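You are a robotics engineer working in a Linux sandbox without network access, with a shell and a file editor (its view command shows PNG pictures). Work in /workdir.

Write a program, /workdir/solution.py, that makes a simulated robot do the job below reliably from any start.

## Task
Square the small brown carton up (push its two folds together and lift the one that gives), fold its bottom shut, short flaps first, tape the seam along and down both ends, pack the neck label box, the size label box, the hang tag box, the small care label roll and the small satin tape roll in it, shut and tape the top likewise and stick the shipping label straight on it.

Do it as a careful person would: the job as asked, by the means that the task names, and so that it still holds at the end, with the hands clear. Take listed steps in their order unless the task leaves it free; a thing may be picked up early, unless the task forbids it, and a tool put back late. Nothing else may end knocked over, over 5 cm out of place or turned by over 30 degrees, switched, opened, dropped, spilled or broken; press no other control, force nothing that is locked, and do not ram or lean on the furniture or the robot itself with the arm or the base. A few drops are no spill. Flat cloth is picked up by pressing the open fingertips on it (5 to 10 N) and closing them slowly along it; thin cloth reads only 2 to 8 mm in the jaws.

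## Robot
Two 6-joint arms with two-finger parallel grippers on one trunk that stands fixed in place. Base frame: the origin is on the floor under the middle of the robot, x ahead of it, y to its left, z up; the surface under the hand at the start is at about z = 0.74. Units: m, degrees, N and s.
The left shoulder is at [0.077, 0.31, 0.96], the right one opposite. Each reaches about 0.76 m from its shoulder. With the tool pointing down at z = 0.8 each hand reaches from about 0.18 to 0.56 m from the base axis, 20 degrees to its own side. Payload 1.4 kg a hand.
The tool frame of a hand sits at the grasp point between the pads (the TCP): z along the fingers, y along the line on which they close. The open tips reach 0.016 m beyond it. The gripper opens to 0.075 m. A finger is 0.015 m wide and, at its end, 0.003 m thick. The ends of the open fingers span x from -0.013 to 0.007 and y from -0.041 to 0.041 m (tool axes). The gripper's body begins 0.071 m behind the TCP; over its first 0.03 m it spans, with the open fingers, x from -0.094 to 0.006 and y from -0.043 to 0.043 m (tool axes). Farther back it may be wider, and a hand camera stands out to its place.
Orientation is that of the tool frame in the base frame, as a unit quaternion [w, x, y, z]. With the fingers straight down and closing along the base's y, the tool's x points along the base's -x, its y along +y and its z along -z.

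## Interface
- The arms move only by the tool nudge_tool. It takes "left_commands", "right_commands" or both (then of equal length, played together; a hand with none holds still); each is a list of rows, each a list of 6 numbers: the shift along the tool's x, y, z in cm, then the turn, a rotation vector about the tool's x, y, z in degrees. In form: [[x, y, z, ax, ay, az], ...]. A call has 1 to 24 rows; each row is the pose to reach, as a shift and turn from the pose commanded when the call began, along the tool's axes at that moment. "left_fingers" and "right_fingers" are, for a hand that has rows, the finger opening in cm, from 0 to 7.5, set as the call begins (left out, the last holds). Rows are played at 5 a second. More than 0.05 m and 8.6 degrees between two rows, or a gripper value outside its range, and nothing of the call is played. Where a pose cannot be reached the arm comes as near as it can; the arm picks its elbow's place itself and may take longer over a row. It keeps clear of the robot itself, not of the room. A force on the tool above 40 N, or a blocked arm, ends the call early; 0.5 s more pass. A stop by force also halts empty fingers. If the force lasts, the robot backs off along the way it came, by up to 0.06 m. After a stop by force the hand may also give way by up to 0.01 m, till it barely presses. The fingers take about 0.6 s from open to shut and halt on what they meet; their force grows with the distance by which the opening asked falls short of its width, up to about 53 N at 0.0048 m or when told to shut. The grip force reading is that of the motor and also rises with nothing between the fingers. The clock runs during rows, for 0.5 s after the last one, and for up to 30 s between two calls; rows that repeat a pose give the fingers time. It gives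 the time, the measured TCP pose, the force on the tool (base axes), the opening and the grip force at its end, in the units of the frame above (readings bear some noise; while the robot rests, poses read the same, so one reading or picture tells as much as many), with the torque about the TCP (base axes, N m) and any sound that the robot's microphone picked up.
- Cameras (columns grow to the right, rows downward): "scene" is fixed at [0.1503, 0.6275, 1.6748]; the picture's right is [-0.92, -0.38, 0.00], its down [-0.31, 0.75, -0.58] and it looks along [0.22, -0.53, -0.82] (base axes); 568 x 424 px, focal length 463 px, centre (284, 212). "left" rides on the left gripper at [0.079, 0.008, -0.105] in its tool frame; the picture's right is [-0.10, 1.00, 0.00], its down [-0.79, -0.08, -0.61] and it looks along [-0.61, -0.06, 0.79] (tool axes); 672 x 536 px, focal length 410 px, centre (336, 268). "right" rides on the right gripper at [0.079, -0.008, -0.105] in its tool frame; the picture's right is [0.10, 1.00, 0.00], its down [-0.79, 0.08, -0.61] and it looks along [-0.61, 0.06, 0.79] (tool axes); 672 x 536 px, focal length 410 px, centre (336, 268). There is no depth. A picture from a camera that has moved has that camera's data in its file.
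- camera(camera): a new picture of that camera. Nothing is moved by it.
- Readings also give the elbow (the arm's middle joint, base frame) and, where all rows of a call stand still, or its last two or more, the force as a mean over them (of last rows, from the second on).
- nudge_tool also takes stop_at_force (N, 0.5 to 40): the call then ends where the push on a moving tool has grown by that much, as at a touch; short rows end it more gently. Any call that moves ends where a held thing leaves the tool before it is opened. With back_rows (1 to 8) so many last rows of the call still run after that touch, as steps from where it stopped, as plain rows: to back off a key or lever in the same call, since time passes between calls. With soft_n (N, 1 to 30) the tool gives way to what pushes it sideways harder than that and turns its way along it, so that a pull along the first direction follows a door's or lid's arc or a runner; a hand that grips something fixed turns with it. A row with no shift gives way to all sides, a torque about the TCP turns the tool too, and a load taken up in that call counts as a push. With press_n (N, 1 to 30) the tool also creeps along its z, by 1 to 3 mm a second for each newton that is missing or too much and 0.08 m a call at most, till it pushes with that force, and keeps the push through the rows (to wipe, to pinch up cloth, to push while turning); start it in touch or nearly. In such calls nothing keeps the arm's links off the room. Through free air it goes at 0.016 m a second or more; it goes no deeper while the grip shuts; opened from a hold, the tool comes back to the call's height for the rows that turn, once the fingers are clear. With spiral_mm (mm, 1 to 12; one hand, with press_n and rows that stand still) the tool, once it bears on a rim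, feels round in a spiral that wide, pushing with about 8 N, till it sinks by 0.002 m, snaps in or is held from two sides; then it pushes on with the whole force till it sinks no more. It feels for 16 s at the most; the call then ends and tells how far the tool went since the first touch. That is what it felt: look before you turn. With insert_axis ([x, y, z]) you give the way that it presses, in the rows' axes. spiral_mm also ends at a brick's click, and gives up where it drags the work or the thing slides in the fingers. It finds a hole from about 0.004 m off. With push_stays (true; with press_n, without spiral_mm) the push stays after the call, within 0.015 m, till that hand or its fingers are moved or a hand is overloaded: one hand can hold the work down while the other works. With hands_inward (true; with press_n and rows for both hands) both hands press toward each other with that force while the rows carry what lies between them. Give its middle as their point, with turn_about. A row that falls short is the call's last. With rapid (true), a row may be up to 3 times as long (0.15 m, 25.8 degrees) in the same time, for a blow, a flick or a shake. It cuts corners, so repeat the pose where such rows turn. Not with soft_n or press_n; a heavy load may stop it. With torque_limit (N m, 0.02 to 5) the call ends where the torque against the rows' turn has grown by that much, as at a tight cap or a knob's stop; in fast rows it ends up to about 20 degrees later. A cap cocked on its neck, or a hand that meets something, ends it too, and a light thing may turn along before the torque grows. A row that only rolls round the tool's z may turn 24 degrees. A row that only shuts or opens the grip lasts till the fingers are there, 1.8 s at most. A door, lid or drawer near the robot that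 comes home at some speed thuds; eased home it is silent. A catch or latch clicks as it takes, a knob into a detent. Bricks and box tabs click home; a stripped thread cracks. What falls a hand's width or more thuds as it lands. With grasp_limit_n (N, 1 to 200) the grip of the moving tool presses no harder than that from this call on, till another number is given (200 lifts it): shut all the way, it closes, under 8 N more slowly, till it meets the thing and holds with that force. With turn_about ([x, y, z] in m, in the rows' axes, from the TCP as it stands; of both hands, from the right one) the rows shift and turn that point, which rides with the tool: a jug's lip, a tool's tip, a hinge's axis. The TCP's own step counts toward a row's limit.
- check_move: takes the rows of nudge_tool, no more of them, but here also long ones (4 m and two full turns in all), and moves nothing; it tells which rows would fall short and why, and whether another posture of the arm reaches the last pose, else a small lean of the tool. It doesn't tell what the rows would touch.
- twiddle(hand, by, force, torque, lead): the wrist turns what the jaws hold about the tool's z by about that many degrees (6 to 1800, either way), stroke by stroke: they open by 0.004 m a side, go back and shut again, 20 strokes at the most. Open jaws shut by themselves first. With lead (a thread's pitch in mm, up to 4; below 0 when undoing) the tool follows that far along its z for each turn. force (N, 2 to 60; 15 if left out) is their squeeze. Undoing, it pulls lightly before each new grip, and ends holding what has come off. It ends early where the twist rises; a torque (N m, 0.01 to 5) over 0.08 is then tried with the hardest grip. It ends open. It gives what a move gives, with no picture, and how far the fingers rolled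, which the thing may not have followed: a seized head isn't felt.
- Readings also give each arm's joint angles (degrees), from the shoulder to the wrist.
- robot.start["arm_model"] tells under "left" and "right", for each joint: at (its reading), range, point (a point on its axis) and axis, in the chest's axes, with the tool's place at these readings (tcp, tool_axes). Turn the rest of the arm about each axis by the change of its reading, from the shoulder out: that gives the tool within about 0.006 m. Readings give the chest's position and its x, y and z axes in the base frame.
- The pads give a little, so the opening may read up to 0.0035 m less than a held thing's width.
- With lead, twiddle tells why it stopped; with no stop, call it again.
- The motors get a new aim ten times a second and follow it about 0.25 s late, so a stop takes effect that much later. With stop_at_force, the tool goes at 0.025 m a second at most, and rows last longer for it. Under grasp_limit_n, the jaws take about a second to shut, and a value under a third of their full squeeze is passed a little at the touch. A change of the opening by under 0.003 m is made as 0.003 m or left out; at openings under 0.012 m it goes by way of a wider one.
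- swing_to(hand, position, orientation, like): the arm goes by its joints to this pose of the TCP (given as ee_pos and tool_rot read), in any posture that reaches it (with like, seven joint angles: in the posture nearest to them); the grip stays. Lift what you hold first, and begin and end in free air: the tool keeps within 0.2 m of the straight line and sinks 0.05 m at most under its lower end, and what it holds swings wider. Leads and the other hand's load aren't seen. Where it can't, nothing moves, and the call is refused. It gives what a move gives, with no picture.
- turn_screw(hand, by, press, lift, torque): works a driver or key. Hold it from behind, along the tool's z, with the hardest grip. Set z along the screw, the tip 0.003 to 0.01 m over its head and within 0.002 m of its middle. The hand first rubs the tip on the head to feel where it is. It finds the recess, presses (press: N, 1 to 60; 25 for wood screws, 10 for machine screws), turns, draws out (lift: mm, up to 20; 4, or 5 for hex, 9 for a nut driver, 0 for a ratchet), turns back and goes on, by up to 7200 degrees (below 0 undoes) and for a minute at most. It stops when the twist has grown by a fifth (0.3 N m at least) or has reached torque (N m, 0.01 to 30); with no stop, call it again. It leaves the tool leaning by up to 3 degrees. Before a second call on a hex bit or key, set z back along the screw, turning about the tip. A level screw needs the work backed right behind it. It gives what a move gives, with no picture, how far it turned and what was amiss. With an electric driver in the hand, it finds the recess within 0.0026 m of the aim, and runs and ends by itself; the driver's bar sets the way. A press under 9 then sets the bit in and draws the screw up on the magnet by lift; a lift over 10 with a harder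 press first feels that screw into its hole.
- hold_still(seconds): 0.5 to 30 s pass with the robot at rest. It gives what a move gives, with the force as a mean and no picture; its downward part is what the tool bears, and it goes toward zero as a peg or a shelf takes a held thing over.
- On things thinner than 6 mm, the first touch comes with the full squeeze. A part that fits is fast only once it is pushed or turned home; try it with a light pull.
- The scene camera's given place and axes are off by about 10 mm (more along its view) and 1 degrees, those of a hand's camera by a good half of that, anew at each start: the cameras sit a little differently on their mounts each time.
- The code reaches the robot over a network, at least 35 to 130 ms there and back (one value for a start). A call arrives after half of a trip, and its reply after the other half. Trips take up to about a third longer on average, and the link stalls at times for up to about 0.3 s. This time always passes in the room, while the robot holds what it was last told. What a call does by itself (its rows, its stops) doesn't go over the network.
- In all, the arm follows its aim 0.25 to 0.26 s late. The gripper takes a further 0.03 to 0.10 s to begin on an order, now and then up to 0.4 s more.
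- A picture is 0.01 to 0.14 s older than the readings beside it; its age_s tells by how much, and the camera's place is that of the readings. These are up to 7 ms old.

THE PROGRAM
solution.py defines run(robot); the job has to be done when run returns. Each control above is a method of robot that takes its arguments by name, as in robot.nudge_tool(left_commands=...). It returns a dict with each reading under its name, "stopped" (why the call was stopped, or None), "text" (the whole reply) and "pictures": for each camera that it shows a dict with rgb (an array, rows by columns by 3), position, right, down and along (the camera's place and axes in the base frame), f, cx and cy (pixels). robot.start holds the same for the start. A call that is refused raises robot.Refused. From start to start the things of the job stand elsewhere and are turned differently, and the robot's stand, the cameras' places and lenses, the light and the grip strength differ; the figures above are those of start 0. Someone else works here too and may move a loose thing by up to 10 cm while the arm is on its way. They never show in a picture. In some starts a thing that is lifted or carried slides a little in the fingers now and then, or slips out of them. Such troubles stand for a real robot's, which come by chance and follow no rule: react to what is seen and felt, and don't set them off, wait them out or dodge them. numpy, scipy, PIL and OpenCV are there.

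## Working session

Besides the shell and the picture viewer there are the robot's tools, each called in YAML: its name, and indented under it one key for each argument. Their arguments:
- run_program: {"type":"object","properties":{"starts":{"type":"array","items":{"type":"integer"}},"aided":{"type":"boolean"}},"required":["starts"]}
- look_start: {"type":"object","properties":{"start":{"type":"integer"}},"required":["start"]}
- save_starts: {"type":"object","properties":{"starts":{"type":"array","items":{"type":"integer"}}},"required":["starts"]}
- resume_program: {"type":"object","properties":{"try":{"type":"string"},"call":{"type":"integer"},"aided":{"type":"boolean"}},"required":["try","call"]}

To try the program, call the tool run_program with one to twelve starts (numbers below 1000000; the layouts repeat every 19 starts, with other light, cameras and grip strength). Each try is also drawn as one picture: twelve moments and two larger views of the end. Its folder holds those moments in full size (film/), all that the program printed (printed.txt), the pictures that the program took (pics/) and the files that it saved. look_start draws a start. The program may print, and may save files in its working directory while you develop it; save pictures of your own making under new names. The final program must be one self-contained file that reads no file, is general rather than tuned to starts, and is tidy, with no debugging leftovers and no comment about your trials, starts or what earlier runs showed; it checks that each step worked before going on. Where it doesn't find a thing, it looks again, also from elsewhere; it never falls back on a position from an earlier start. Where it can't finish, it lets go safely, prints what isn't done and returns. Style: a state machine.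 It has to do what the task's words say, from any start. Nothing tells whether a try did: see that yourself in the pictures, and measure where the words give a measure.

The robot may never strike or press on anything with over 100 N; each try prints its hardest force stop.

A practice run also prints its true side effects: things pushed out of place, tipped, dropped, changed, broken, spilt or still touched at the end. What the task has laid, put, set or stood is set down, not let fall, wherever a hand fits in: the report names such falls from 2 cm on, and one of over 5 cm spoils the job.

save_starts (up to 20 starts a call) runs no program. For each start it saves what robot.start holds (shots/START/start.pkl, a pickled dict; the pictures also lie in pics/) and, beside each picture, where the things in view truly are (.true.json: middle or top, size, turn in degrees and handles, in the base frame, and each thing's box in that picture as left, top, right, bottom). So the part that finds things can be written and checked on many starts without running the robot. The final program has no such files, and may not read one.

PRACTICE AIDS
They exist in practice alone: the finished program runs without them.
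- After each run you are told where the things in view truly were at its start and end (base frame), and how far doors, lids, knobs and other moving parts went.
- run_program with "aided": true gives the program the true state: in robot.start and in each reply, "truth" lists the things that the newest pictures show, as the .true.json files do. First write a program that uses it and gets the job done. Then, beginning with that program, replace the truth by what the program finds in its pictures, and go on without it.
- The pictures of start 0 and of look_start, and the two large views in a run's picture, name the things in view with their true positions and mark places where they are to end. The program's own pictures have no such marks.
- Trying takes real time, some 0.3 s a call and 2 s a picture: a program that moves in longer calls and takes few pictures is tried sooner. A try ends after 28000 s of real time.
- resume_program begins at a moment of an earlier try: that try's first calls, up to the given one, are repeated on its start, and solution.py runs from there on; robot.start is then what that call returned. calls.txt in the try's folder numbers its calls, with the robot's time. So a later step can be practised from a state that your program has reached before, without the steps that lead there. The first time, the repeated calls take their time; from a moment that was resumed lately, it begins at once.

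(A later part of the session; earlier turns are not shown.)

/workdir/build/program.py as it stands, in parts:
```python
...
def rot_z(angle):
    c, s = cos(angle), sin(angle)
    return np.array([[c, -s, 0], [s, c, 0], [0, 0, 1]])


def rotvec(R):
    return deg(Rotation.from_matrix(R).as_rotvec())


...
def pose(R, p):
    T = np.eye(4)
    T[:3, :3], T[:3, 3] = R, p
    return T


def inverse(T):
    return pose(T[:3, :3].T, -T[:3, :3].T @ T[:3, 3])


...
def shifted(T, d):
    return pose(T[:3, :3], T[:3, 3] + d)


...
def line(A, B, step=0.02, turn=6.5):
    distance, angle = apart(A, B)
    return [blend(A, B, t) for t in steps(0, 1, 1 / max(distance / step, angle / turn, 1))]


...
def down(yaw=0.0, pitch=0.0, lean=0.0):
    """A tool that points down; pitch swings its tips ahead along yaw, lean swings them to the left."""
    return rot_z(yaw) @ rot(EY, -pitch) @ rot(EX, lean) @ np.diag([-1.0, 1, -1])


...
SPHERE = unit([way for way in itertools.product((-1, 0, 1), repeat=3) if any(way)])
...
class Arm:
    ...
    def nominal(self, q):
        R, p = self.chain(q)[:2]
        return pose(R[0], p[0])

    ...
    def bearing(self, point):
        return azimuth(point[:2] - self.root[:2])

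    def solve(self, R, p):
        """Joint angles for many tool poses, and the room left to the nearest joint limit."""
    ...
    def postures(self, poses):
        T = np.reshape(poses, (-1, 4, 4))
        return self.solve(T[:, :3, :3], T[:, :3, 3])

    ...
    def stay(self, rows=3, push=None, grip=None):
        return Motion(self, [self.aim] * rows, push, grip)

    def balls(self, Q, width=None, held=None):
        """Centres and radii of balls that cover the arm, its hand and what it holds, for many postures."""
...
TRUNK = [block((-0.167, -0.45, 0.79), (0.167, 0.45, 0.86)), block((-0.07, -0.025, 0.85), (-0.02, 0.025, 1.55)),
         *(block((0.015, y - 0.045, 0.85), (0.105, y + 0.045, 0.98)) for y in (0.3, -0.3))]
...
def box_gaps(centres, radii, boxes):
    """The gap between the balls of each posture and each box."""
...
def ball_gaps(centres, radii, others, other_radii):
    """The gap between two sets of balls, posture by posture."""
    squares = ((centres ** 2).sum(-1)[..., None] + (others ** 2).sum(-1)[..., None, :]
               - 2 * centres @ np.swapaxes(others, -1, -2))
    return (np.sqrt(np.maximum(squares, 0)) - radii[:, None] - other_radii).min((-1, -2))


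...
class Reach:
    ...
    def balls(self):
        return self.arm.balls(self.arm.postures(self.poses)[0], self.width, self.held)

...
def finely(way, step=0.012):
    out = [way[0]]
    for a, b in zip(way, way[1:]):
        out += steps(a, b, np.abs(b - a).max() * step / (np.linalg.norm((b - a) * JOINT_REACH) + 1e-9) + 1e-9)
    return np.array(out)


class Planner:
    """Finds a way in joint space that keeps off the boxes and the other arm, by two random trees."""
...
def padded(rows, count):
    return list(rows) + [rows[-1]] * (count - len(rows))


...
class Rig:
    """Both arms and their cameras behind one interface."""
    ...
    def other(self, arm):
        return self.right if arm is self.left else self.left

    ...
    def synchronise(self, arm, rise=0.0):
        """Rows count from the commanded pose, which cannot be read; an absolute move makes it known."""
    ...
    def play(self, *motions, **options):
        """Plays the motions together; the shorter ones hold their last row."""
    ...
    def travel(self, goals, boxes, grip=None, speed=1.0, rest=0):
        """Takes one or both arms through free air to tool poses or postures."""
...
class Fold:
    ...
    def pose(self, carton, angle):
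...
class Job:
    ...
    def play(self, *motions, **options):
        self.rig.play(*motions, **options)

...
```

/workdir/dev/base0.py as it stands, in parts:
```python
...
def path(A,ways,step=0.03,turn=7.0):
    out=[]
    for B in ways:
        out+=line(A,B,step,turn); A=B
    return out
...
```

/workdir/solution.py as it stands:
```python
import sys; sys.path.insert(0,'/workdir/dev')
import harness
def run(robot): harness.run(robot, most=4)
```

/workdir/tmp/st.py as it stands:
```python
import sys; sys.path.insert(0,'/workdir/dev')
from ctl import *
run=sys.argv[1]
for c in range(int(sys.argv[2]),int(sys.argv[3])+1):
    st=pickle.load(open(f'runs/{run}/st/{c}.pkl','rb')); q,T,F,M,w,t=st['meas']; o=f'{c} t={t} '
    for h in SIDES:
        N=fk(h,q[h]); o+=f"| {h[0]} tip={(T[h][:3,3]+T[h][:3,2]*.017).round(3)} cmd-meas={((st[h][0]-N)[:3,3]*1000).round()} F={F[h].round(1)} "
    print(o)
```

```bash
cd /workdir; sed -n 291,540p src/k_job.py; cat dev/harness.py
```

```text
        T = fold.pose(self.carton, angle)
        outside = shifted(T, self.carton.toward(FLAPS[fold.flap] * 0.016))
        self.move({arm: raised(outside, 0.018)}, 0.0)
        self.play(arm.to(outside, T, step=0.009, push=[ZERO]))
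        return angle

    def press(self, arm, fold, *angles):
        for start, end in zip(angles, angles[1:]):
            if end > start:
                self.play(fold.press(arm, self.carton, start, end))
                require(abs(arm.lag[2]) < 0.02, f'the {fold.flap} flap did not fold')

    def fold_short_flaps(self):
        """Creases the right flap well past shut, then folds the left one and holds both down with one hand."""
        left, right = self.left, self.right
        self.move({left: left.rest})
        carton, past_shut = self.carton, 112 if self.carton.stance == 'inverted' else 105
        self.press(right, RIGHT_FOLD, self.begin_fold(right, RIGHT_FOLD), 60, past_shut)
        self.rig.wait(3)
        self.play(right.along([RIGHT_FOLD.pose(carton, angle) for angle in steps(past_shut, 40, 12)], [ZERO]))
        carton = self.eyes.look(replace(carton, right=64.0), [left], wall=3, right=8, far=5, near=3)
        require(carton.right > 50, 'the right flap sprang back')
        self.press(right, LEFT_FOLD, self.begin_fold(right, LEFT_FOLD), 60, 98)
        self.play(right.to(BRIDGE.pose(carton, 100), step=0.01, push=BRIDGE.push(carton, 100)))
        self.scene.note(replace(carton, right=92.0, left=92.0))
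        return self.fold_far_flap

    def fold_far_flap(self):
        """Folds the far flap over the short ones; the right hand leaves them and pins it."""
        left, right, carton = self.left, self.right, self.carton
        start = self.begin_fold(left, FAR_FOLD)
        self.press(left, FAR_FOLD, start, max(start, 25), 50)
        if right.push.any():
            T = raised(right.goal, 0.06)
            self.play(right.to(T, shifted(T, carton.toward((-0.02, -0.04, 0.05))), step=0.02, push=[ZERO]))
        self.press(left, FAR_FOLD, 50, 70, 93)
        self.scene.note(replace(carton, far=90.0, right=90.0, left=90.0))
        self.move({right: raised(pin_pose(carton), 0.025)}, 0.0)
        self.play(right.to(pin_pose(carton), step=0.008))
        self.play(right.stay(2, -8 * EZ))
        self.lift(left)
        return self.fold_near_flap

    def fold_near_flap(self):
        """Folds the near flap and keeps both shut with the left hand, across the seam."""
        left, right = self.left, self.right
        carton = self.eyes.look(self.carton, [left], far=8)
        require(carton.far > SHUT, 'the far flap sprang up')
        self.press(left, NEAR_FOLD, self.begin_fold(left, NEAR_FOLD), 46, 90)
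        self.play(left.stay(3, -13 * EZ), right.to(raised(right.goal, 0.04), push=[ZERO]))
        carton = self.eyes.look(carton.shut(), [right], near=8, far=8)
        require(min(carton.near, carton.far) > SHUT, 'the long flaps sprang up')
        self.scene.note(carton.shut())
        return self.tape

    def review_flaps(self):
        """Sees which flaps are still open after a setback."""
        carton = self.carton
        states = [replace(carton, near=near_angle, far=far_angle, right=short, left=short)
                  for near_angle, far_angle, short in ((0, 0, 0), (0, 0, 60), (0, 45, 85), (45, 45, 85), (90, 90, 90))]
        carton = self.eyes.look(carton, self.arms, states, near=12, far=12)
        if min(carton.near, carton.far) > SHUT:
            self.scene.note(carton.shut())
            return self.tape
        return self.fold_far_flap if carton.far > 25 else self.fold_short_flaps

    def tape(self):
        """Rolls one strip up the right end, along the seam and down the left end."""
        left, right, carton = self.left, self.right, self.carton
        gun = self.eyes.look(self.scene['tape gun'], [right])
        T = gun.frame @ TAPING_GRIP
        self.move({right: raised(T, 0.06)}, 0.05)
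        self.take(right, T, HANDLE, GUN_BALLS, GUN_LOAD)
        self.move({right: taping_pose(carton, *TAPE_START[0, :3])}, past=[gun])
        if not left.push.any():
            self.pin(self.layout.anchor(carton), [gun])
        self.catch_tape()
        for part in (TAPE_RISE[:3], TAPE_RISE[2:]):
            self.play(rolling(right, carton, part, 0.012))
        self.lift(left, height=0.02)
        self.pin(self.layout.anchor(carton), [gun])
        for part in (TAPE_FALL[:4], TAPE_FALL[3:8], TAPE_FALL[7:]):
            self.play(rolling(right, carton, part, 0.007))
        unbroken = 'snap' not in self.rig.sounds
        self.play(rolling(right, carton, TAPE_CUT, 0.007))
        self.lift(left, height=0.02)
        self.move({left: left.rest}, past=[gun])
        self.put(right, T, [gun])
        require(unbroken, 'the tape broke on the way')
        return self.check_tape

    def catch_tape(self):
        """Presses the roller on the right end and rolls it a little, harder each time, till the tape is heard."""
        way = TAPE_START
        self.rig.sounds.clear()
        for harder in (1.0, 1.2, 1.4):
            catch = TAPE_CATCH * (1, 1, 1, harder, 1)
            self.play(rolling(self.right, self.carton, [*way, catch[0]], 0.012))
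            self.play(rolling(self.right, self.carton, catch, 0.003))
            if 'rip' in self.rig.sounds:
                return
            way = [catch[-1], *TAPE_START[1:]]
        print('the tape was not heard to catch')

    def pin(self, T, past):
        self.move({self.left: raised(T, 0.02)}, 0.0, past)
        self.play(self.left.to(T, step=0.008))
        self.play(self.left.stay(2, -13 * EZ))

    def check_tape(self):
        carton = self.eyes.look(self.carton, self.arms)
        for arm in self.arms:
            end = arm.side * (LENGTH / 2 + CARD)
            seam = lattice([block((-0.008, min(0, end), LID), (0.008, max(0, end), LID), carton.frame)], 0.008)
            tail = lattice([block((-0.008, end, LID - 0.028), (0.008, end, LID - 0.008), carton.frame)], 0.005)
            for points, normal in ((seam, EZ), (tail, carton.toward(EY * arm.side))):
                taped = self.eyes.taped(points, carton.toward(EX * 0.048), normal, arm)
                require(taped is None or taped, f'tape is missing toward the {arm.name} end')
        self.done.add('bottom shut and taped' if carton.stance == 'inverted' else 'top shut and taped')
        return self.turn_over if carton.stance == 'inverted' else self.stick_label

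    def slide(self, station):
        """Slides and turns the shut carton between both hands."""
        carton = self.carton
        force = 2.5 if carton.stance == 'inverted' else 4.0
        route = passing(carton, station, turn=4.5)

        def squeeze(arm, each):
            return each.toward(unit(EX - EY)) * force * arm.side

        self.move({arm: cage_pose(arm, carton, 0.015, 0.04) for arm in self.arms}, 0.05)
        self.play(*(arm.to(cage_pose(arm, carton, 0.015), cage_pose(arm, carton), step=0.012) for arm in self.arms))
        self.play(*(arm.stay(2, squeeze(arm, carton)) for arm in self.arms))
        self.scene.note(station)
        self.play(*(arm.along([cage_pose(arm, each) for each in route], [squeeze(arm, each) for each in route])
                    for arm in self.arms))
        self.play(*(arm.to(cage_pose(arm, station, 0.015), cage_pose(arm, station, 0.015, 0.04), push=[ZERO])
                    for arm in self.arms))
        return self.eyes.look(station, self.arms)

    def turn_over(self):
        """Lifts the carton between both hands, rolls it half a turn and sets it on its taped bottom."""
        carton = self.carton
        if not near(carton, self.layout.spit, 0.02, 8):
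            self.slide(self.layout.spit.shut())
            return self.turn_over

        def through(stages, **options):
            self.play(*(arm.along([spit_pose(arm, carton, *stage) for stage in stages], **options) for arm in self.arms))

        self.move({arm: spit_pose(arm, carton, SPIT_GRIP, 0, 0.02) for arm in self.arms}, 0.0)
        through([(SPIT_GRIP, 0, out) for out in steps(0.02, 0, 0.007)])
        self.play(*(arm.stay(3, carton.toward(-13 * EY * arm.side)) for arm in self.arms))
        through([(height, 0) for height in steps(SPIT_GRIP, SPIT_CLEAR, 0.012)])
        self.scene.note(replace(carton.opened(), stance='upright'))
        through([(SPIT_CLEAR, roll) for roll in steps(0, SPIT_ROLL, 6.9)])
        through([(height, SPIT_ROLL) for height in steps(SPIT_CLEAR, SPIT_DOWN, 0.01)])
        through([(SPIT_DOWN + 0.005, SPIT_ROLL - 5, out) for out in steps(0, 0.025, 0.01)], push=[ZERO])
        return self.review_turn

    def review_turn(self):
        """Sees which way up the carton stands, and where."""
        otherwise = [] if len(self.unpacked) < len(GOODS) else [replace(self.carton.shut(), stance='inverted')]
        carton = self.eyes.look(self.carton, self.arms, otherwise)
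        return self.pack if carton.stance == 'upright' else self.turn_over

    def pack(self):
        """Packs the next good; one that stands awkwardly is first put down somewhere handier."""
        if not self.unpacked:
            self.done.add('goods packed')
            return self.bring_to_station
        left, carton, good = self.left, self.carton, self.scene[self.unpacked[0]]
        stowage = Stowage(self.layout, self.unpacked, carton)
        grade, grasp = stowage.fetching(good, self.scene.boxes(good))
        if grade != stowage.DIRECT:
            relocation = stowage.relocation(good)
            require(relocation, f'the {good.name} is out of reach')
            self.relocate(*relocation)
            return self.pack
        good = self.pick(grasp)
        berthed = BERTHS[good.name].holding(good, carton)
        T, opening = grasp.pose(berthed), good.size[1] + 0.012
        way = threaded(left, shifted(T, carton.toward((0, 0.006, 0.006))), opening, left.held, carton)
        self.move({left: way[-1]}, past=[good])
        require(abs(left.width - good.size[1]) < 0.007, 'the thing slipped out')
        self.play(left.along(way[::-1] + [raised(T, 0.003), T]))
        require(np.linalg.norm(left.lag) < 0.02, f'the {good.name} did not go in')
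        require(abs(left.width - good.size[1]) < 0.007, 'the thing slipped out')
        self.release(left, opening)
        del self.scene[self.unpacked.pop(0)]
        self.play(left.along(way))
        return self.review_turn

    def stick_label(self):
        """Peels the label off its feeder, lays its free end on the far flap, lets go and presses it down."""
        left, right, carton = self.left, self.right, self.carton
        self.move({left: left.rest})
        label = self.eyes.look(self.scene['shipping label'], [right])
        slant = self.layout.label_slant(label, carton)
        before, pinch, *way_off = peeling_poses(label, slant)
        self.move({right: before}, 0.03)
        self.play(right.to(pinch, step=0.01))
        self.play(right.stay(4, grip=0.0))
        self.play(right.to(*way_off, step=0.01))
        self.move({right: laying_pose(carton, slant, 0.04), left: raised(dab_pose(carton, 0.06), 0.06)}, 0.0, [label])
        self.play(right.to(laying_pose(carton, slant, -0.008), step=0.01))
        self.dab(0.035)
        self.play(right.stay(3, grip=0.015))
        T = shifted(laying_pose(carton, slant, 0), carton.toward((-0.012, -0.035, 0)))
        self.play(right.to(T, shifted(T, carton.toward((-0.045, -0.035, 0.04))), step=0.01))
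        self.scene.note(stuck_label(carton))
        self.move({right: right.rest})
        for along, across in ((0, 0), (-0.036, 0.018), (-0.036, -0.018), (0.036, -0.018), (0.036, 0.018)):
            self.dab(along, across)
        self.lift(left)
        return self.check_label

    def dab(self, along, across=0.0):
        T = dab_pose(self.carton, along, across)
        self.play(self.left.to(raised(self.left.goal, 0.012), raised(T, 0.012), T, push=[ZERO]))
        self.play(self.left.stay(2, -5 * EZ))

    def check_label(self):
        """The label is on the carton, or else still on its feeder."""
        meant = self.scene.note(stuck_label(self.eyes.look(self.carton, [self.left])))
        label = self.eyes.sight(meant, [self.left])
        if not label:
            label = self.eyes.sight(Label(*self.scene['label feeder'].place), [self.right])
            require(label, 'the label is neither on the carton nor on its feeder')
            return self.stick_label
        if near(label, meant, 0.03, 10):
            self.done.add('label stuck on')
        else:
            print('the label has stuck askew')
        return self.return_gun

    def return_gun(self):
        if not self.swing_gun(self.gun_home):
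            return self.return_gun
        self.done.add('tape gun put back')
        return self.withdraw

    def withdraw(self):
        self.move({arm: arm.rest for arm in self.arms})


def run(robot):
    Job(robot).run()
"""solution.py stub: harness.run(robot, resume=('061_start11', 23), until='tape', most=4). Logs to log.txt, overlays ov/, states st/."""
import sys,os,pickle,time,shutil,traceback,builtins; sys.path.insert(0,'/workdir/build'); sys.path.insert(0,'/workdir/dev')
import program as P
from program import *
from offline import overlay,classes
np.set_printoptions(suppress=True,precision=1,linewidth=250)
def mm(v): return '('+','.join(f'{1000*x:.0f}' for x in v)+')'
def short(t):
    if t is None: return 'None'
    s=f'{t.name} {mm((t.x,t.y))} {t.yaw:.1f}'
    if isinstance(t,Carton): s+=f' {t.stance} w{t.wall:.0f} n{t.near:.0f} f{t.far:.0f} r{t.right:.0f} l{t.left:.0f}'
    return s
class Spy:
    def __init__(s,robot):
        s.robot,s.Refused,s.start=robot,robot.Refused,robot.start; s.calls=0; s.t=robot.start['time_s']; s.truth={}; s.last=robot.start; s.pics=0
        s.to_world=np.eye(4); s.f=open('log.txt','w',buffering=1)
    def log(s,*a): print(f'{s.calls:3d} {s.t:5.0f}',*a,file=s.f)
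    def __getattr__(s,name):
        def call(**k):
            try: r=getattr(s.robot,name)(**k)
            except s.Refused as e: s.log('REFUSED',name,str(e)[:300]); raise
            s.calls+=1; s.pics+=name=='camera'; s.t=r.get('time_s',s.t); s.truth={t['name']:t for t in r.get('truth',[])}
            if name!='camera': s.last=r
            for l in r.get('text','').split('\n'):
                if any(w in l for w in ('heard','leant','out of reach','stopped','short')) and not l.startswith('truth'): s.log('  TEXT',l[:240])
            return r
        return call
    def true(s,thing):
        "truth minus estimate, world frame"
        T=next((v for n,v in s.truth.items() if n.endswith(thing.name) and 'centre' in v),None)
        if T is None: return ''
        c=apply(s.to_world,vec(*T['centre'])); yaw=T['yaw']+azimuth(s.to_world[:3,0])
        if isinstance(thing,Carton):
            mine=min(thing.panels()[0][[0,2]],key=lambda p:math.dist(p,c)); out=f'err {mm(c-mine)} {wrap(yaw+90-thing.yaw,180):.0f} tilt {T["tilt"]}'
            for n,v in s.truth.items():
                if 'carton' in n and 'now' in v and (n.endswith('left wall') or ('flap' in n and ('top' in n)==(thing.stance=='upright'))): out+=f' {n.split()[3][0] if "flap" in n else "W"}{v["now"]:.0f}'
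            return out
        return f'err {mm(c[:2]-thing.place[:2])} z{1000*c[2]:.0f} {wrap(yaw-thing.yaw+90*isinstance(thing,Label),thing.period):.0f} tilt {T.get("tilt")}'
def run(robot,resume=None,until=None,most=5,edit=None,count=999):
    spy=Spy(robot); os.makedirs('ov',exist_ok=True); os.makedirs('st',exist_ok=True); shutil.copy('/workdir/build/program.py','program.txt')
    n=0
    if resume:
        n=resume[1]; d=pickle.load(open(f'/workdir/runs/{resume[0]}/st/{n:03d}.pkl','rb')); job=d['job']
        spy.calls,spy.to_world=d['calls'],d['to_world']; job.rig.robot=spy; job.state=getattr(job,d['state']); job.rig.read(robot.start)
        if edit: edit(job)
    else: job=Job(spy)
    def where(): return '/'.join(f.name for f in traceback.extract_stack()[:-2] if f.filename.endswith('program.py') and f.name not in('step','play','move'))+':'+str([f.lineno for f in traceback.extract_stack() if f.filename.endswith('program.py') and f.name==(job.state.__name__)][:1])
    play=Rig.play
    def logged(rig,*m,**o):
        try: play(rig,*m,**o)
        finally:
            w=where(); free='travel' in w; c=job.scene.get('carton')
            if job.state.__name__ in DETAIL and not free: show(job,w[-22:],*(x.arm for x in m))
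            else: spy.log(' ',w,*(f'{x.arm.name[0].upper()} lag{mm(x.arm.lag)}'+('' if free else f' F{np.round(spy.last[x.arm.name+"_wrist_force"]).astype(int).tolist()} w{1000*x.arm.width:.1f}') for x in m),'|',spy.true(c) if c else '')
    Rig.play=logged
    seen=[0]
    def shown(kind,thing,views,r):
        spy.log('   ',kind,f'q{r[1]:.2f}',short(r[0]),'|',spy.true(r[0]),f'[ov{seen[0]}]')
        vs=sorted(views,key=lambda v:-(v.cover(r[0].marks())&v.clear).sum())[:2]
        if vs: cv2.imwrite(f'ov/{seen[0]}.jpg',np.hstack([overlay(v,[r[0]]) for v in vs])[:420,:,::-1])
        if len(views)<5:
            keep=[(v.arm.name,v.q,v.width,v.other,v.lens,v.focal,cv2.imencode('.png',v.rgb)[1]) for v in views]
            pickle.dump((thing,r,keep,dict(job.scene),n),open(f'ov/{seen[0]}.pkl','wb'))
        seen[0]+=1; return r
    fit0,find0,share0=P.fit,P.find,Eyes.taped
    P.fit=lambda t,v,s,o=(): shown('fit',t,v,fit0(t,v,s,o))
    P.find=lambda t,v,s,o: shown('find',t,v,find0(t,v,s,o))
    def share(*a):
        r=share0(*a); spy.log('    share',r,'pic',spy.pics); return r
    Eyes.taped=share
    look0=Eyes.look
    def look(*a,**k):
        r=look0(*a,**k)
        if job.state.__name__ in DETAIL: scene_pic(job)
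        return r
    Eyes.look=look
    cal=P.calibrate
    def calibrate(arms,views,carton):
        pickle.dump([(v.arm.name,v.q,v.width,v.other,v.lens,v.focal,cv2.imencode('.png',v.rgb)[1]) for v in views],open('survey.pkl','wb'))
        c=cal(arms,views,carton); T=spy.truth.get('small brown carton')
        if T: spy.to_world=pose(rot_z(c.yaw),(c.x,c.y,0))@inverse(pose(rot_z(T['yaw']+90),(*T['centre'][:2],0)))
        spy.log('calibrated',short(c),T and (T['centre'],T['yaw']),*(a.offset for a in arms)); return c
    P.calibrate=calibrate
    P.print=lambda *a: (spy.log('PRINT',*a),builtins.print(f'{spy.t:.0f}',*a))
    base=sum(job.setbacks.values())
    try:
        while job.state:
            name=job.state.__name__; state,job.state,job.rig.robot=job.state,None,None
            pickle.dump(dict(job=job,state=name,calls=spy.calls,to_world=spy.to_world),open(f'st/{n:03d}.pkl','wb')); job.state,job.rig.robot=state,spy
            spy.log(f'STATE {n} {name}')
            if name==until or sum(job.setbacks.values())-base>=most or count==0: break
            job.step(); n+=1; count-=1
            if name=='survey' and job.layout:
                L=job.layout; spy.log('LAYOUT',*(short(t)[7:24] for t in (L.blank,L.bottom,L.spit,L.top)),short(L.parked)); pickle.dump((job.scene,L.table),open('scene.pkl','wb'))
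    except Exception: spy.log(traceback.format_exc()); print(traceback.format_exc(limit=-2))
    print('end',n,job.state and job.state.__name__,len(job.done))
def show(job,tag,*arms):
    "truth of carton parts in the frame of the scene's carton"
    spy=job.rig.robot; c=job.carton; I=inverse(c.frame)@spy.to_world; out=[]
    for n,v in sorted(spy.truth.items()):
        k=n.replace('small brown carton','').split()
        if 'carton' not in n or 'inside' in n: continue
        if not k or k==['back','wall']: out.append(('F' if not k else 'B')+mm(apply(I,vec(*v['centre'])))+(f'y{wrap(v["yaw"]+azimuth(I[:3,0])+90,180):.0f}' if not k else ''))
        if 'now' in v and (k==['left','wall'] or 'flap' in k) and abs(v['now'])>1.5: out.append(f'{k[0][0]}{k[1][0]}{v["now"]:.0f}')
    spy.log('SHOW',tag,*out,*(a.name[0].upper()+mm(rot_z(-c.yaw)@a.lag)+'ff'+nn(rot_z(-c.yaw)@a.push[:3])+'+'+nn(rot_z(-c.yaw)@residual(a)) for a in arms))
def nn(v): return '('+','.join(f'{x:.1f}' for x in v)+')'
DETAIL=set()
def residual(arm):
    "extra force at the fingertips that the joint errors show"
    T=arm.goal; p=apply(T,vec(-.008,0,.008)); J=np.column_stack([(apply(arm.tool(arm.aim+.01*e),vec(-.008,0,.008))-p)/rad(.01) for e in np.eye(6)])
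    w=1/STIFFNESS; return np.linalg.lstsq(J.T*w[:,None],rad(arm.aim-arm.q),rcond=None)[0]
def scene_pic(job): job.rig.robot.camera(camera='scene')
def gunshow(job,tag):
    "true roller centre in the carton's frame (across, along, over the lid) and the gun's true axis"
    spy=job.rig.robot; scene_pic(job); g=spy.truth.get('red tape gun'); c=job.carton; I=inverse(c.frame)@spy.to_world
    exp=inverse(c.frame)@job.right.actual@inverse(TAPING_GRIP)
    if not g: spy.log('GUN',tag,'unseen',job.rig.sounds); return
    m,h=apply(I,vec(*g['centre'])),apply(I,vec(*g['handles'][0]))
    H=vec(-.0935,-.019,0); d=m-h; ang=math.atan2(-d[1],-d[2])-math.atan2(.019,.0935)
    R=np.column_stack([(0,-math.sin(ang),-math.cos(ang)),(0,-math.cos(ang),math.sin(ang)),-EX])
    spy.log('GUN',tag,'centre',mm(m-EZ*LID),'read',mm(exp[:3,3]-EZ*LID),'lean %.1f'%deg(ang),'dx',mm(d[:1]),'roller',mm(m+R@ROLLER-EZ*LID),'read',mm(apply(exp,ROLLER)-EZ*LID),g['yaw'],g['tilt'],'res',nn(rot_z(-c.yaw)@residual(job.right)),job.rig.sounds,spy.true(c))
```

```bash
cd /workdir; grep -h "TEXT" runs/072_start{4,6,13}/log.txt | grep -v heard | cut -c1-330 | head -30; cat dev/sum.sh; cat dev/st.py; cat dev/ed.py; cat dev/dry3.py; grep -rn "check_move" dev/*.py | head
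```

```text
178   279   TEXT right hand out of reach, approached as far as the arm can: row 4 (row 4: the arm would meet the robot's body; short by 0.006 m and 0.0 degrees)
187   293   TEXT right hand out of reach, approached as far as the arm can: row 4 (row 4: the arm would meet the robot's body; short by 0.007 m and 0.0 degrees)
196   307   TEXT right hand out of reach, approached as far as the arm can: row 4 (row 4: the arm would meet the robot's body; short by 0.006 m and 0.0 degrees)
205   320   TEXT right hand out of reach, approached as far as the arm can: row 4 (row 4: the arm would meet the robot's body; short by 0.006 m and 0.0 degrees)
 94   176   TEXT right hand out of reach, approached as far as the arm can: row 2 (row 2: the arm would meet the robot's body; short by 0.005 m and 0.0 degrees)
104   188   TEXT right hand out of reach, approached as far as the arm can: row 2 (row 2: the arm would meet the robot's body; short by 0.003 m and 0.0 degrees)
116   202   TEXT right hand out of reach, approached as far as the arm can: row 2 (row 2: the arm would meet the robot's body; short by 0.008 m and 1.0 degrees)
126   214   TEXT right hand out of reach, approached as far as the arm can: row 2 (row 2: the arm would meet the robot's body; short by 0.006 m and 0.0 degrees)
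176   351   TEXT right hand out of reach, approached as far as the arm can: row 13 (row 13: the arm would meet the other arm; short by 0.004 m and 1.0 degrees)
179   359   TEXT the left forearm leant on something, up to 4 N
219   426   TEXT right hand out of reach, approached as far as the arm can: row 14 (row 14: the arm would meet the other arm; short by 0.014 m and 3.0 degrees)
222   434   TEXT the left forearm leant on something, up to 6 N
261   499   TEXT right hand out of reach, approached as far as the arm can: row 11 (row 11: the arm would meet the other arm; short by 0.007 m and 1.0 degrees)
308   586   TEXT right hand out of reach, approached as far as the arm can: row 11 (row 11: the arm would meet the other arm; short by 0.008 m and 1.0 degrees)
311   594   TEXT the left forearm leant on something, up to 7 N
#!/bin/bash
# dev/sum.sh RUN : one line of states per start, plus prints and odd texts
for d in /workdir/runs/$1*; do echo "== $(basename $d)"; awk '$3=="STATE"{s=s" "$5; if(length(s)>0){last=$1" "$2" "$4" "$5}} $3=="PRINT"||$3=="REFUSED"||/Traceback|Error/||($3=="TEXT"&&$4!="heard:")||/thud|crack|share False|share None/{print "  [" last "]", substr($0,1,190)} END{print "  last:",last,"|",$1,$2}' $d/log.txt; done
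import sys; sys.path.insert(0,'/workdir/dev')
from offline import *
import glob
def state(run,n):
    d=pickle.load(open(min(glob.glob(f'/workdir/runs/{run}*/st/{n:03d}.pkl'),key=len),'rb')); return d['job']
def views_of(job,keep):
    out=[]
    for name,q,w,other,lens,f,png in keep:
        v=View.__new__(View); v.arm=getattr(job,name); v.q,v.width,v.other,v.lens,v.focal=q,w,other,lens,f; v.rgb=cv2.imdecode(png,1); v.flags=classify(v.rgb); v.place(); out.append(v)
    return out
def look_of(run,k):
    thing,r,keep,sc,n=pickle.load(open(min(glob.glob(f'/workdir/runs/{run}*/ov/{k}.pkl'),key=len),'rb')); job=state(run,max(n,1))
    return thing,r,views_of(job,keep),Scene(sc),job
def sub(f,*pairs):
    import glob
    p=glob.glob(f'/workdir/src/{f}_*.py')[0]; s=open(p).read()
    for a,b in zip(pairs[::2],pairs[1::2]):
        assert s.count(a)==1,(s.count(a),a); s=s.replace(a,b)
    open(p,'w').write(s)
def between(f,a,b,new):
    import glob
    p=glob.glob(f'/workdir/src/{f}_*.py')[0]; s=open(p).read(); assert s.count(a)==1,(s.count(a),a)
    i=s.index(a); j=s.index(b,i+1) if b else len(s); open(p,'w').write(s[:i]+new+s[j:])
"""python dev/dry3.py K.. : whole Job on an ideal fake robot, scenes from tmp/sceneK.pkl; looks return what is expected."""
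import sys,os,time,traceback; sys.path.insert(0,'/workdir/dev'); sys.path.insert(0,'/workdir/build')
import program as P
from dry2 import *
np.set_printoptions(suppress=True,precision=3,linewidth=200)
class Fake3(Fake):
    block=None; pics=0
    def nudge_tool(s,**k):
        for h in s.T:
            if k.get(h+'_fingers')==0 and s.block: k[h+'_fingers']=s.block*100
        return super().nudge_tool(**k)
    def reply(s):
        r=super().reply()
        if s.rig:
            for a in s.rig.arms: pass
        return r
def dry(k,verbose=True):
    R=Fake3(k%19); job=P.Job(R); R.rig=job.rig; sc,tb=pickle.load(open(f'/workdir/tmp/scene{k}.pkl','rb'))
    def survey():
        job.scene.update(sc); return tb
    job.eyes.survey=survey
    def photo(arm): R.pics+=1; return type('V',(),dict(camera=arm.tool(arm.aim)@arm.lens,arm=arm))()
    job.rig.photograph=photo
    job.eyes.match=lambda states,views,spreads: job.scene.note(states[0])
    def share(points,aside,normal,arm):
        job.eyes.shoot({arm: points}, job.scene.boxes(), (0.2, 0.36), (20, 85), side=3 * unit(normal + EZ)); return 1.0
    job.eyes.taped=share
    play=job.rig.play
    def ideal(*m,**o):
        play(*m,**o); job.rig.sounds.append('rip')
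        for a in job.arms: a.q=a.aim
    job.rig.play=ideal
    take=job.take
    def take2(arm,T,width,*a,**kw):
        R.block=width
        try: take(arm,T,width,*a,**kw)
        finally: R.block=None
    job.take=take2
    req=P.require
    def require(c,t):
        if not c and not any(w in t for w in ('missed','slid off','no label')): req(c,t)
    P.require=require
    out=[]; n=0
    while job.state:
        name=job.state.__name__; t0,c0=R.t,time.process_time(); b=sum(job.setbacks.values())
        job.step(); out.append(f'{name} {R.t-t0:.0f}s/{time.process_time()-c0:.1f}')
        if name=='survey':
            L=job.layout; print(k,'blank',L.blank.place,'bottom',L.bottom.place,'spit',L.spit.place,'top',L.top.place,'gun',sc['tape gun'].place,'->',L.parked.place)
        if sum(job.setbacks.values())>b: n+=1
        if n>=2: break
    P.require=req
    if verbose: print(k,', '.join(out))
    print(k,'time',round(R.t),'calls',R.calls,'pics',R.pics,'done',len(job.done)); return job
if __name__=='__main__':
    for k in sys.argv[1:]:
        if k.isdigit():
            try: dry(int(k),'-q' not in sys.argv)
            except Exception: traceback.print_exc(limit=-3)
```

View /workdir/start0/pics/000_scene.png

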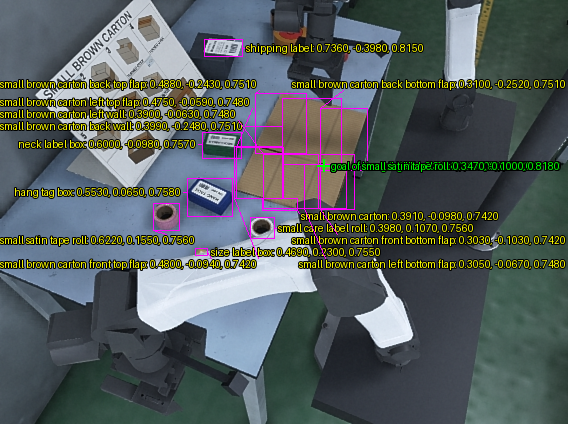

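```bash
cd /workdir; cat > solution.py <<'E'
import sys,pickle,time; sys.path.insert(0,'/workdir/build')
from program import *
def rowsof(arm,poses):
    I=inverse(arm.command); return [np.r_[100*(I@T)[:3,3],rotvec((I@T)[:3,:3])].tolist() for T in poses]
def run(robot):
    rig=Rig(robot); L,R=rig.arms
    for a in rig.arms: rig.synchronise(a,0.005)
    A=pose(down(0,0),(0.36,-0.3,0.8)); B=pose(down(0,0),(0.2,-0.3,0.8))
    t=time.time(); r=robot.check_move(right_commands=rowsof(R,[A,B])); print(time.time()-t,{k:v for k,v in r.items() if k!='pictures'})
    r=robot.check_move(right_commands=rowsof(R,[A]+line(A,B,0.01))); print(r['text'])
    A=pose(down(0,20),(0.4,-0.2,0.9)); B=pose(down(0,20),(0.4,0.1,0.9)); C=pose(down(0,20),(0.4,0.12,0.9))
    r=robot.check_move(right_commands=rowsof(R,[A,B]),left_commands=rowsof(L,[C,C])); print(r['text'])
    print(list(robot.start.keys())); print(robot.start['arm_model']['left'])
E
```

```text
(no output)
```

run_program:
  starts: [0]

```text
start 0: the program ran to its end; ended at 2 s after 5 calls; force stops 0; side effects: none; picture: runs/073_start0/film.png
truly, at the start (base frame, m): small brown carton middle [0.391, -0.098, 0.742], turned -87.0 degrees; neck label box middle [0.6, -0.098, 0.757], turned 15.0 degrees; small brown carton inside top [0.347, -0.1, 0.818], turned -87.0 degrees; size label box middle [0.469, 0.23, 0.755], turned -1.0 degrees; hang tag box middle [0.553, 0.065, 0.758], turned -7.0 degrees; small care label roll middle [0.398, 0.107, 0.756], turned 32.0 degrees; small satin tape roll middle [0.622, 0.155, 0.756], turned -75.0 degrees; shipping label middle [0.736, -0.398, 0.815], turned -77.0 degrees; small brown carton back bottom flap middle [0.31, -0.252, 0.751], turned to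 0.0 degrees (shut 90.0, open 0.0); small brown carton back wall middle [0.399, -0.248, 0.751], turned to 178.0 degrees (shut 90.0, open 0.0); small brown carton front bottom flap middle [0.303, -0.103, 0.742], turned to 0.0 degrees (shut 90.0, open 0.0); small brown carton left bottom flap middle [0.305, -0.067, 0.748], turned to 0.0 degrees (shut 90.0, open 0.0); small brown carton left wall middle [0.39, -0.063, 0.748], turned to 2.0 degrees (shut 90.0, open 0.0); small brown carton back top flap middle [0.488, -0.243, 0.751], turned to 0.0 degrees (shut 90.0, open 0.0); small brown carton front top flap middle [0.48, -0.094, 0.742], turned to 0.0 degrees (shut 90.0, open 0.0); small brown carton left top flap middle [0.475, -0.059, 0.748], turned to 0.0 degrees (shut 90.0, open 0.0)
truly, at the end (base frame, m): small brown carton middle [0.391, -0.098, 0.742], turned -87.0 degrees; neck label box middle [0.6, -0.098, 0.757], turned 15.0 degrees; small brown carton inside top [0.347, -0.1, 0.818], turned -87.0 degrees; size label box middle [0.469, 0.23, 0.755], turned -1.0 degrees; hang tag box middle [0.553, 0.065, 0.758], turned -7.0 degrees; small care label roll middle [0.398, 0.107, 0.756], turned 32.0 degrees; small satin tape roll middle [0.622, 0.155, 0.756], turned -75.0 degrees; shipping label middle [0.736, -0.398, 0.815], turned -77.0 degrees; small brown carton back bottom flap middle [0.31, -0.252, 0.751], turned to 0.0 degrees (shut 90.0, open 0.0); small brown carton back wall middle [0.399, -0.248, 0.751], turned to 178.0 degrees (shut 90.0, open 0.0); small brown carton front bottom flap middle [0.303, -0.103, 0.742], turned to 0.0 degrees (shut 90.0, open 0.0); small brown carton left bottom flap middle [0.305, -0.067, 0.748], turned to 0.0 degrees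 (shut 90.0, open 0.0); small brown carton left wall middle [0.39, -0.063, 0.748], turned to 2.0 degrees (shut 90.0, open 0.0); small brown carton back top flap middle [0.488, -0.243, 0.751], turned to 0.0 degrees (shut 90.0, open 0.0); small brown carton front top flap middle [0.48, -0.094, 0.742], turned to 0.0 degrees (shut 90.0, open 0.0); small brown carton left top flap middle [0.475, -0.059, 0.748], turned to 0.0 degrees (shut 90.0, open 0.0)
truly, parts that move: small brown carton back bottom flap turns from 90 (shut) to 0 (open) degrees: 0 at the start, 0 to 0 on the way, 0 at the end; small brown carton back wall turns from 90 (shut) to 0 (open) degrees: 178 at the start, 178 to 178 on the way, 178 at the end; small brown carton front bottom flap turns from 90 (shut) to 0 (open) degrees: 0 at the start, 0 to 0 on the way, 0 at the end; small brown carton left bottom flap turns from 90 (shut) to 0 (open) degrees: 0 at the start, 0 to 0 on the way, 0 at the end; small brown carton left wall turns from 90 (shut) to 0 (open) degrees: 2 at the start, 2 to 2 on the way, 2 at the end; small brown carton back top flap turns from 90 (shut) to 0 (open) degrees: 0 at the start, 0 to 0 on the way, 0 at the end; small brown carton front top flap turns from 90 (shut) to 0 (open) degrees: 0 at the start, 0 to 0 on the way, 0 at the end; small brown carton left top flap turns from 90 (shut) to 0 (open) degrees: 0 at the start, 0 to 0 on the way, 0 at the end
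0.25527477264404297 {'stopped': None, 'text': "right hand would fall short: row 2 (row 2: the arm would meet the robot's body; short by 0.016 m and 0.0 degrees; no clear posture reaches the last pose from here; it does with the tool turned by [-11.0, 11.0, 0.0] degrees about the base axes)", 'right hand would fall short': "row 2 (row 2: the arm would meet the robot's body; short by 0.016 m and 0.0 degrees; no clear posture reaches the last pose from here; it does with the tool turned by [-11.0, 11.0, 0.0] degrees about the base axes)"}
right hand would fall short: row 16, 17 (row 16: the arm would meet the robot's body; short by 0.007 m and 0.0 degrees; no clear posture reaches the last pose from here; it does with the tool turned by [-11.0, 11.0, 0.0] degrees about the base axes)
right hand would fall short: row 2 (row 2: the arm would meet the other arm; short by 0.123 m and 0.0 degrees; another posture of the arm reaches the last pose)
['stopped', 'text', 'time_s', 'left_ee_pos', 'left_tool_rot', 'left_wrist_force', 'left_moment', 'left_grip_width', 'left_grasp_force', 'left_joint angles', 'left_elbow', 'right_ee_pos', 'right_tool_rot', 'right_wrist_force', 'right_moment', 'right_grip_width', 'right_grasp_force', 'right_joint angles', 'right_elbow', 'chest position', 'chest axes', 'pictures', 'arm_model']
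{'at': [-31.4, 24.13, 0.0, 81.33, 73.55, 90.63, -30.46], 'range': [[-148.0, 173.0], [-88.0, 118.0], [0.0, 0.0], [2.0, 175.0], [-88.0, 88.0], [2.0, 178.0], [-118.0, 118.0]], 'point': [[0.06, 0.3, -0.0409], [0.0771, 0.3104, 0.0], [0.0771, 0.3104, 0.0], [0.1692, 0.3666, 0.2409], [0.3844, 0.498, 0.2335], [0.4192, 0.5193, 0.1602], [0.3858, 0.4993, 0.1242]], 'axis': [[0.0, 0.0, -1.0], [-0.521, 0.8535, 0.0], [0.0, 0.0, 0.0], [-0.521, 0.8535, 0.0], [-0.521, 0.8535, 0.0], [0.8534, 0.521, 0.0173], [-0.009, -0.0183, 0.9998]], 'slides': [False, False, False, False, False, False, False], 'tcp': [0.343, 0.501, -0.0072], 'tool_axes': [[-0.9998, -0.0164, -0.0093], [-0.0166, 0.9997, 0.0182], [0.009, 0.0183, -0.9998]]}
```

```bash
cd /workdir; cat > solution.py <<'E'
import sys,os,re,pickle,time; sys.path.insert(0,'/workdir/build')
from program import *
rng=np.random.default_rng(5)
def rowsof(arm,poses):
    I=inverse(arm.command); return [np.r_[100*(I@T)[:3,3],rotvec((I@T)[:3,:3])].tolist() for T in poses]
def sample(arm,lo,hi,n=3000):
    p=rng.uniform(lo,hi,(n,3)); R=np.array([down(rng.uniform(-60,60)+arm.bearing(x),rng.uniform(-30,80),rng.uniform(-50,50))@rot_z(rng.uniform(-120,120)) for x in p])
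    Q,room=arm.solve(R,p); return Q[(room>6)&(np.abs(Q[:,0])<100)]
def way(arm,q,w,other,n):
    W=Planner(arm,arm.aim,q,w,TRUNK,other).way()
    if W is None: return None
    Q=finely(W,0.004); return [arm.nominal(Q[int(i)]) for i in np.linspace(0,len(Q)-1,n+1)[1:]]
def short(text,row):
    m=re.findall(r"(\w+) hand would fall short: row (\d+)[^(]*\(row \d+: ([^;]*); short by ([\d.]+) m and ([\d.]+)",text); return m
def run(robot):
    rig=Rig(robot); L,R=rig.arms; out=[]; body=os.getcwd().endswith('0')
    for a in rig.arms: rig.synchronise(a,0.005)
    rig.travel({a:pose(down(0,20),(.33,.45*a.side,1.08)) for a in rig.arms},[])
    for w in (0.075,0.0):
        rig.play(*(a.stay(4,grip=w) for a in rig.arms))
        for a in rig.arms: rig.synchronise(a,0.0)
        t0=time.time()
        while time.time()-t0<200:
            if body:
                arm=R if rng.random()<.6 else L; o=rig.other(arm); c,r=o.balls(o.aim,w)
                Q=sample(arm,(.1,.3*arm.side-.35,.75),(.4,.3*arm.side+.35,1.05),600)
                g=box_gaps(*arm.balls(Q,w),TRUNK).min(1)
                for q in Q[(g>.04)&(g<.06)][:20]:
                    A=arm.nominal(q); ds=SPHERE*.075; Qs,room=arm.postures([shifted(A,d) for d in ds]); gs=box_gaps(*arm.balls(Qs,w),TRUNK).min(1)+(room<2)
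                    if gs.min()>-.005: continue
                    B=shifted(A,ds[np.argmin(gs)]); W=way(arm,q,w,(c[0],r),8)
                    if W is None: continue
                    try: t=robot.check_move(**{arm.name+'_commands':rowsof(arm,W+[B])})['text']
                    except robot.Refused as e: continue
                    out.append((arm.name,w,A,B,t))
            else:
                QL,QR=sample(L,(.28,-.15,.8),(.6,.2,1.02),400),sample(R,(.28,-.2,.8),(.6,.15,1.02),400); n=min(len(QL),len(QR)); QL,QR=QL[:n],QR[:n]
                g=ball_gaps(*L.balls(QL,w),*R.balls(QR,w)); ok=(g>.05)&(g<.08)&(box_gaps(*L.balls(QL,w),TRUNK).min(1)>.04)&(box_gaps(*R.balls(QR,w),TRUNK).min(1)>.06)
                for ql,q in zip(QL[ok],QR[ok]):
                    A=R.nominal(q); ds=SPHERE*.1; Qs,room=R.postures([shifted(A,d) for d in ds]); c,r=L.balls(ql,w); gs=ball_gaps(*R.balls(Qs,w),c,r)+(room<2)
                    if gs.min()>-.005: continue
                    B=shifted(A,ds[np.argmin(gs)]); c2,r2=R.balls(R.aim,w)
                    WL,WR=way(L,ql,w,(c2[0],r2),5),way(R,q,w,(c[0],r),7)
                    if WL is None or WR is None: continue
                    try: t=robot.check_move(left_commands=rowsof(L,padded(WL,13)),right_commands=rowsof(R,[R.command]*5+WR+[B]))['text']
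                    except robot.Refused as e: continue
                    out.append((ql,w,A,B,t))
            pickle.dump(out,open('probe.pkl','wb'))
    print(len(out))
E
```

```text
(no output)
```

run_program:
  starts: [0,1]

```text
start 0: the program ran to its end; ended at 147 s after 1227 calls; force stops 0; side effects: none; picture: runs/074_start0/film.png
truly, at the start (base frame, m): small brown carton middle [0.391, -0.098, 0.742], turned -87.0 degrees; neck label box middle [0.6, -0.098, 0.757], turned 15.0 degrees; small brown carton inside top [0.347, -0.1, 0.818], turned -87.0 degrees; size label box middle [0.469, 0.23, 0.755], turned -1.0 degrees; hang tag box middle [0.553, 0.065, 0.758], turned -7.0 degrees; small care label roll middle [0.398, 0.107, 0.756], turned 32.0 degrees; small satin tape roll middle [0.622, 0.155, 0.756], turned -75.0 degrees; shipping label middle [0.736, -0.398, 0.815], turned -77.0 degrees; small brown carton back bottom flap middle [0.31, -0.252, 0.751], turned to 0.0 degrees (shut 90.0, open 0.0); small brown carton back wall middle [0.399, -0.248, 0.751], turned to 178.0 degrees (shut 90.0, open 0.0); small brown carton front bottom flap middle [0.303, -0.103, 0.742], turned to 0.0 degrees (shut 90.0, open 0.0); small brown carton left bottom flap middle [0.305, -0.067, 0.748], turned to 0.0 degrees (shut 90.0, open 0.0); small brown carton left wall middle [0.39, -0.063, 0.748], turned to 2.0 degrees (shut 90.0, open 0.0); small brown carton back top flap middle [0.488, -0.243, 0.751], turned to 0.0 degrees (shut 90.0, open 0.0); small brown carton front top flap middle [0.48, -0.094, 0.742], turned to 0.0 degrees (shut 90.0, open 0.0); small brown carton left top flap middle [0.475, -0.059, 0.748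], turned to 0.0 degrees (shut 90.0, open 0.0)
truly, at the end (base frame, m): neck label box middle [0.6, -0.098, 0.757], turned 15.0 degrees; small brown carton inside top [0.347, -0.1, 0.818], turned -87.0 degrees; size label box middle [0.469, 0.23, 0.755], turned -1.0 degrees; hang tag box middle [0.553, 0.065, 0.758], turned -7.0 degrees; small satin tape roll middle [0.622, 0.155, 0.756], turned -75.0 degrees; shipping label middle [0.736, -0.398, 0.815], turned -77.0 degrees; small brown carton right wall middle [0.401, -0.283, 0.744], turned to 2.0 degrees (shut 90.0, open 0.0); small brown carton back bottom flap middle [0.31, -0.252, 0.751], turned to 0.0 degrees (shut 90.0, open 0.0); small brown carton back wall middle [0.399, -0.248, 0.751], turned to 178.0 degrees (shut 90.0, open 0.0); small brown carton right top flap middle [0.486, -0.279, 0.744], turned to -0.0 degrees (shut 90.0, open 0.0); red tape gun middle [0.553, -0.574, 0.769], turned -13.0 degrees; small brown carton back top flap middle [0.488, -0.243, 0.751], turned to 0.0 degrees (shut 90.0, open 0.0)
truly, parts that move: small brown carton back bottom flap turns from 90 (shut) to 0 (open) degrees: 0 at the start, 0 to 0 on the way, 0 at the end; small brown carton back wall turns from 90 (shut) to 0 (open) degrees: 178 at the start, 178 to 178 on the way, 178 at the end; small brown carton front bottom flap turns from 90 (shut) to 0 (open) degrees: 0 at the start, 0 to 0 on the way, 0 at the end; small brown carton left bottom flap turns from 90 (shut) to 0 (open) degrees: 0 at the start, 0 to 0 on the way, 0 at the end; small brown carton left wall turns from 90 (shut) to 0 (open) degrees: 2 at the start, 2 to 2 on the way, 2 at the end; small brown carton back top flap turns from 90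 (shut) to 0 (open) degrees: 0 at the start, 0 to 0 on the way, 0 at the end; small brown carton front top flap turns from 90 (shut) to 0 (open) degrees: 0 at the start, 0 to 0 on the way, 0 at the end; small brown carton left top flap turns from 90 (shut) to 0 (open) degrees: 0 at the start, 0 to 0 on the way, 0 at the end
1218

start 1: the program ran to its end; ended at 41 s after 9 calls; force stops 0; side effects: none; picture: runs/074_start1/film.png
truly, at the start (base frame, m): small brown carton middle [0.26, -0.195, 0.742], turned -116.0 degrees; neck label box middle [0.318, 0.024, 0.757], turned 42.0 degrees; small brown carton inside top [0.219, -0.175, 0.818], turned -116.0 degrees; size label box middle [0.423, 0.1, 0.755], turned 9.0 degrees; hang tag box middle [0.432, -0.31, 0.758], turned -178.0 degrees; small care label roll middle [0.555, -0.107, 0.756], turned -15.0 degrees; small satin tape roll middle [0.511, -0.24, 0.756], turned -67.0 degrees; shipping label middle [0.194, -0.531, 0.815], turned -156.0 degrees; small brown carton back top flap middle [0.275, -0.368, 0.751], turned to 0.0 degrees (shut 90.0, open 0.0); small brown carton back wall middle [0.195, -0.33, 0.751], turned to 178.0 degrees (shut 90.0, open 0.0); label feeder middle [0.208, -0.561, 0.777], turned -156.0 degrees; small brown carton left bottom flap middle [0.198, -0.126, 0.748], turned to 0.0 degrees (shut 90.0, open 0.0); small brown carton left wall middle [0.275, -0.163, 0.748], turned to 2.0 degrees (shut 90.0, open 0.0); small brown carton front bottom flap middle [0.18, -0.156, 0.742], turned to 0.0 degrees (shut 90.0, open 0.0); small brown carton front top flap middle [0.34, -0.233, 0.742], turned to 0.0 degrees (shut 90.0, open 0.0); small brown carton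 back bottom flap middle [0.115, -0.291, 0.751], turned to 0.0 degrees (shut 90.0, open 0.0)
truly, at the end (base frame, m): small brown carton middle [0.26, -0.195, 0.742], turned -116.0 degrees; neck label box middle [0.318, 0.024, 0.757], turned 42.0 degrees; small brown carton inside top [0.219, -0.175, 0.818], turned -116.0 degrees; size label box middle [0.423, 0.1, 0.755], turned 9.0 degrees; hang tag box middle [0.432, -0.31, 0.758], turned -178.0 degrees; small care label roll middle [0.555, -0.107, 0.756], turned -15.0 degrees; small satin tape roll middle [0.511, -0.24, 0.756], turned -67.0 degrees; shipping label middle [0.194, -0.531, 0.815], turned -156.0 degrees; label feeder middle [0.208, -0.561, 0.777], turned -156.0 degrees; small brown carton back top flap middle [0.275, -0.368, 0.751], turned to 0.0 degrees (shut 90.0, open 0.0); leaflet middle [0.574, -0.437, 0.873], turned -132.0 degrees; small brown carton back wall middle [0.195, -0.33, 0.751], turned to 178.0 degrees (shut 90.0, open 0.0); small brown carton front top flap middle [0.34, -0.233, 0.742], turned to 0.0 degrees (shut 90.0, open 0.0); small brown carton left top flap middle [0.351, -0.2, 0.748], turned to 0.0 degrees (shut 90.0, open 0.0); small brown carton back bottom flap middle [0.115, -0.291, 0.751], turned to 0.0 degrees (shut 90.0, open 0.0); small brown carton left wall middle [0.275, -0.163, 0.748], turned to 2.0 degrees (shut 90.0, open 0.0)
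truly, parts that move: small brown carton back top flap turns from 90 (shut) to 0 (open) degrees: 0 at the start, 0 to 0 on the way, 0 at the end; small brown carton back wall turns from 90 (shut) to 0 (open) degrees: 178 at the start, 178 to 178 on the way, 178 at the end; small brown carton left bottom flap turns from 90 (shut) to 0 (open) degrees: 0 at the start, 0 to 0 on the way, 0 at the end; small brown carton left wall turns from 90 (shut) to 0 (open) degrees: 2 at the start, 2 to 2 on the way, 2 at the end; small brown carton front bottom flap turns from 90 (shut) to 0 (open) degrees: 0 at the start, 0 to 0 on the way, 0 at the end; small brown carton front top flap turns from 90 (shut) to 0 (open) degrees: 0 at the start, 0 to 0 on the way, 0 at the end; small brown carton back bottom flap turns from 90 (shut) to 0 (open) degrees: 0 at the start, 0 to 0 on the way, 0 at the end; small brown carton left top flap turns from 90 (shut) to 0 (open) degrees: 0 at the start, 0 to 0 on the way, 0 at the end
0
```

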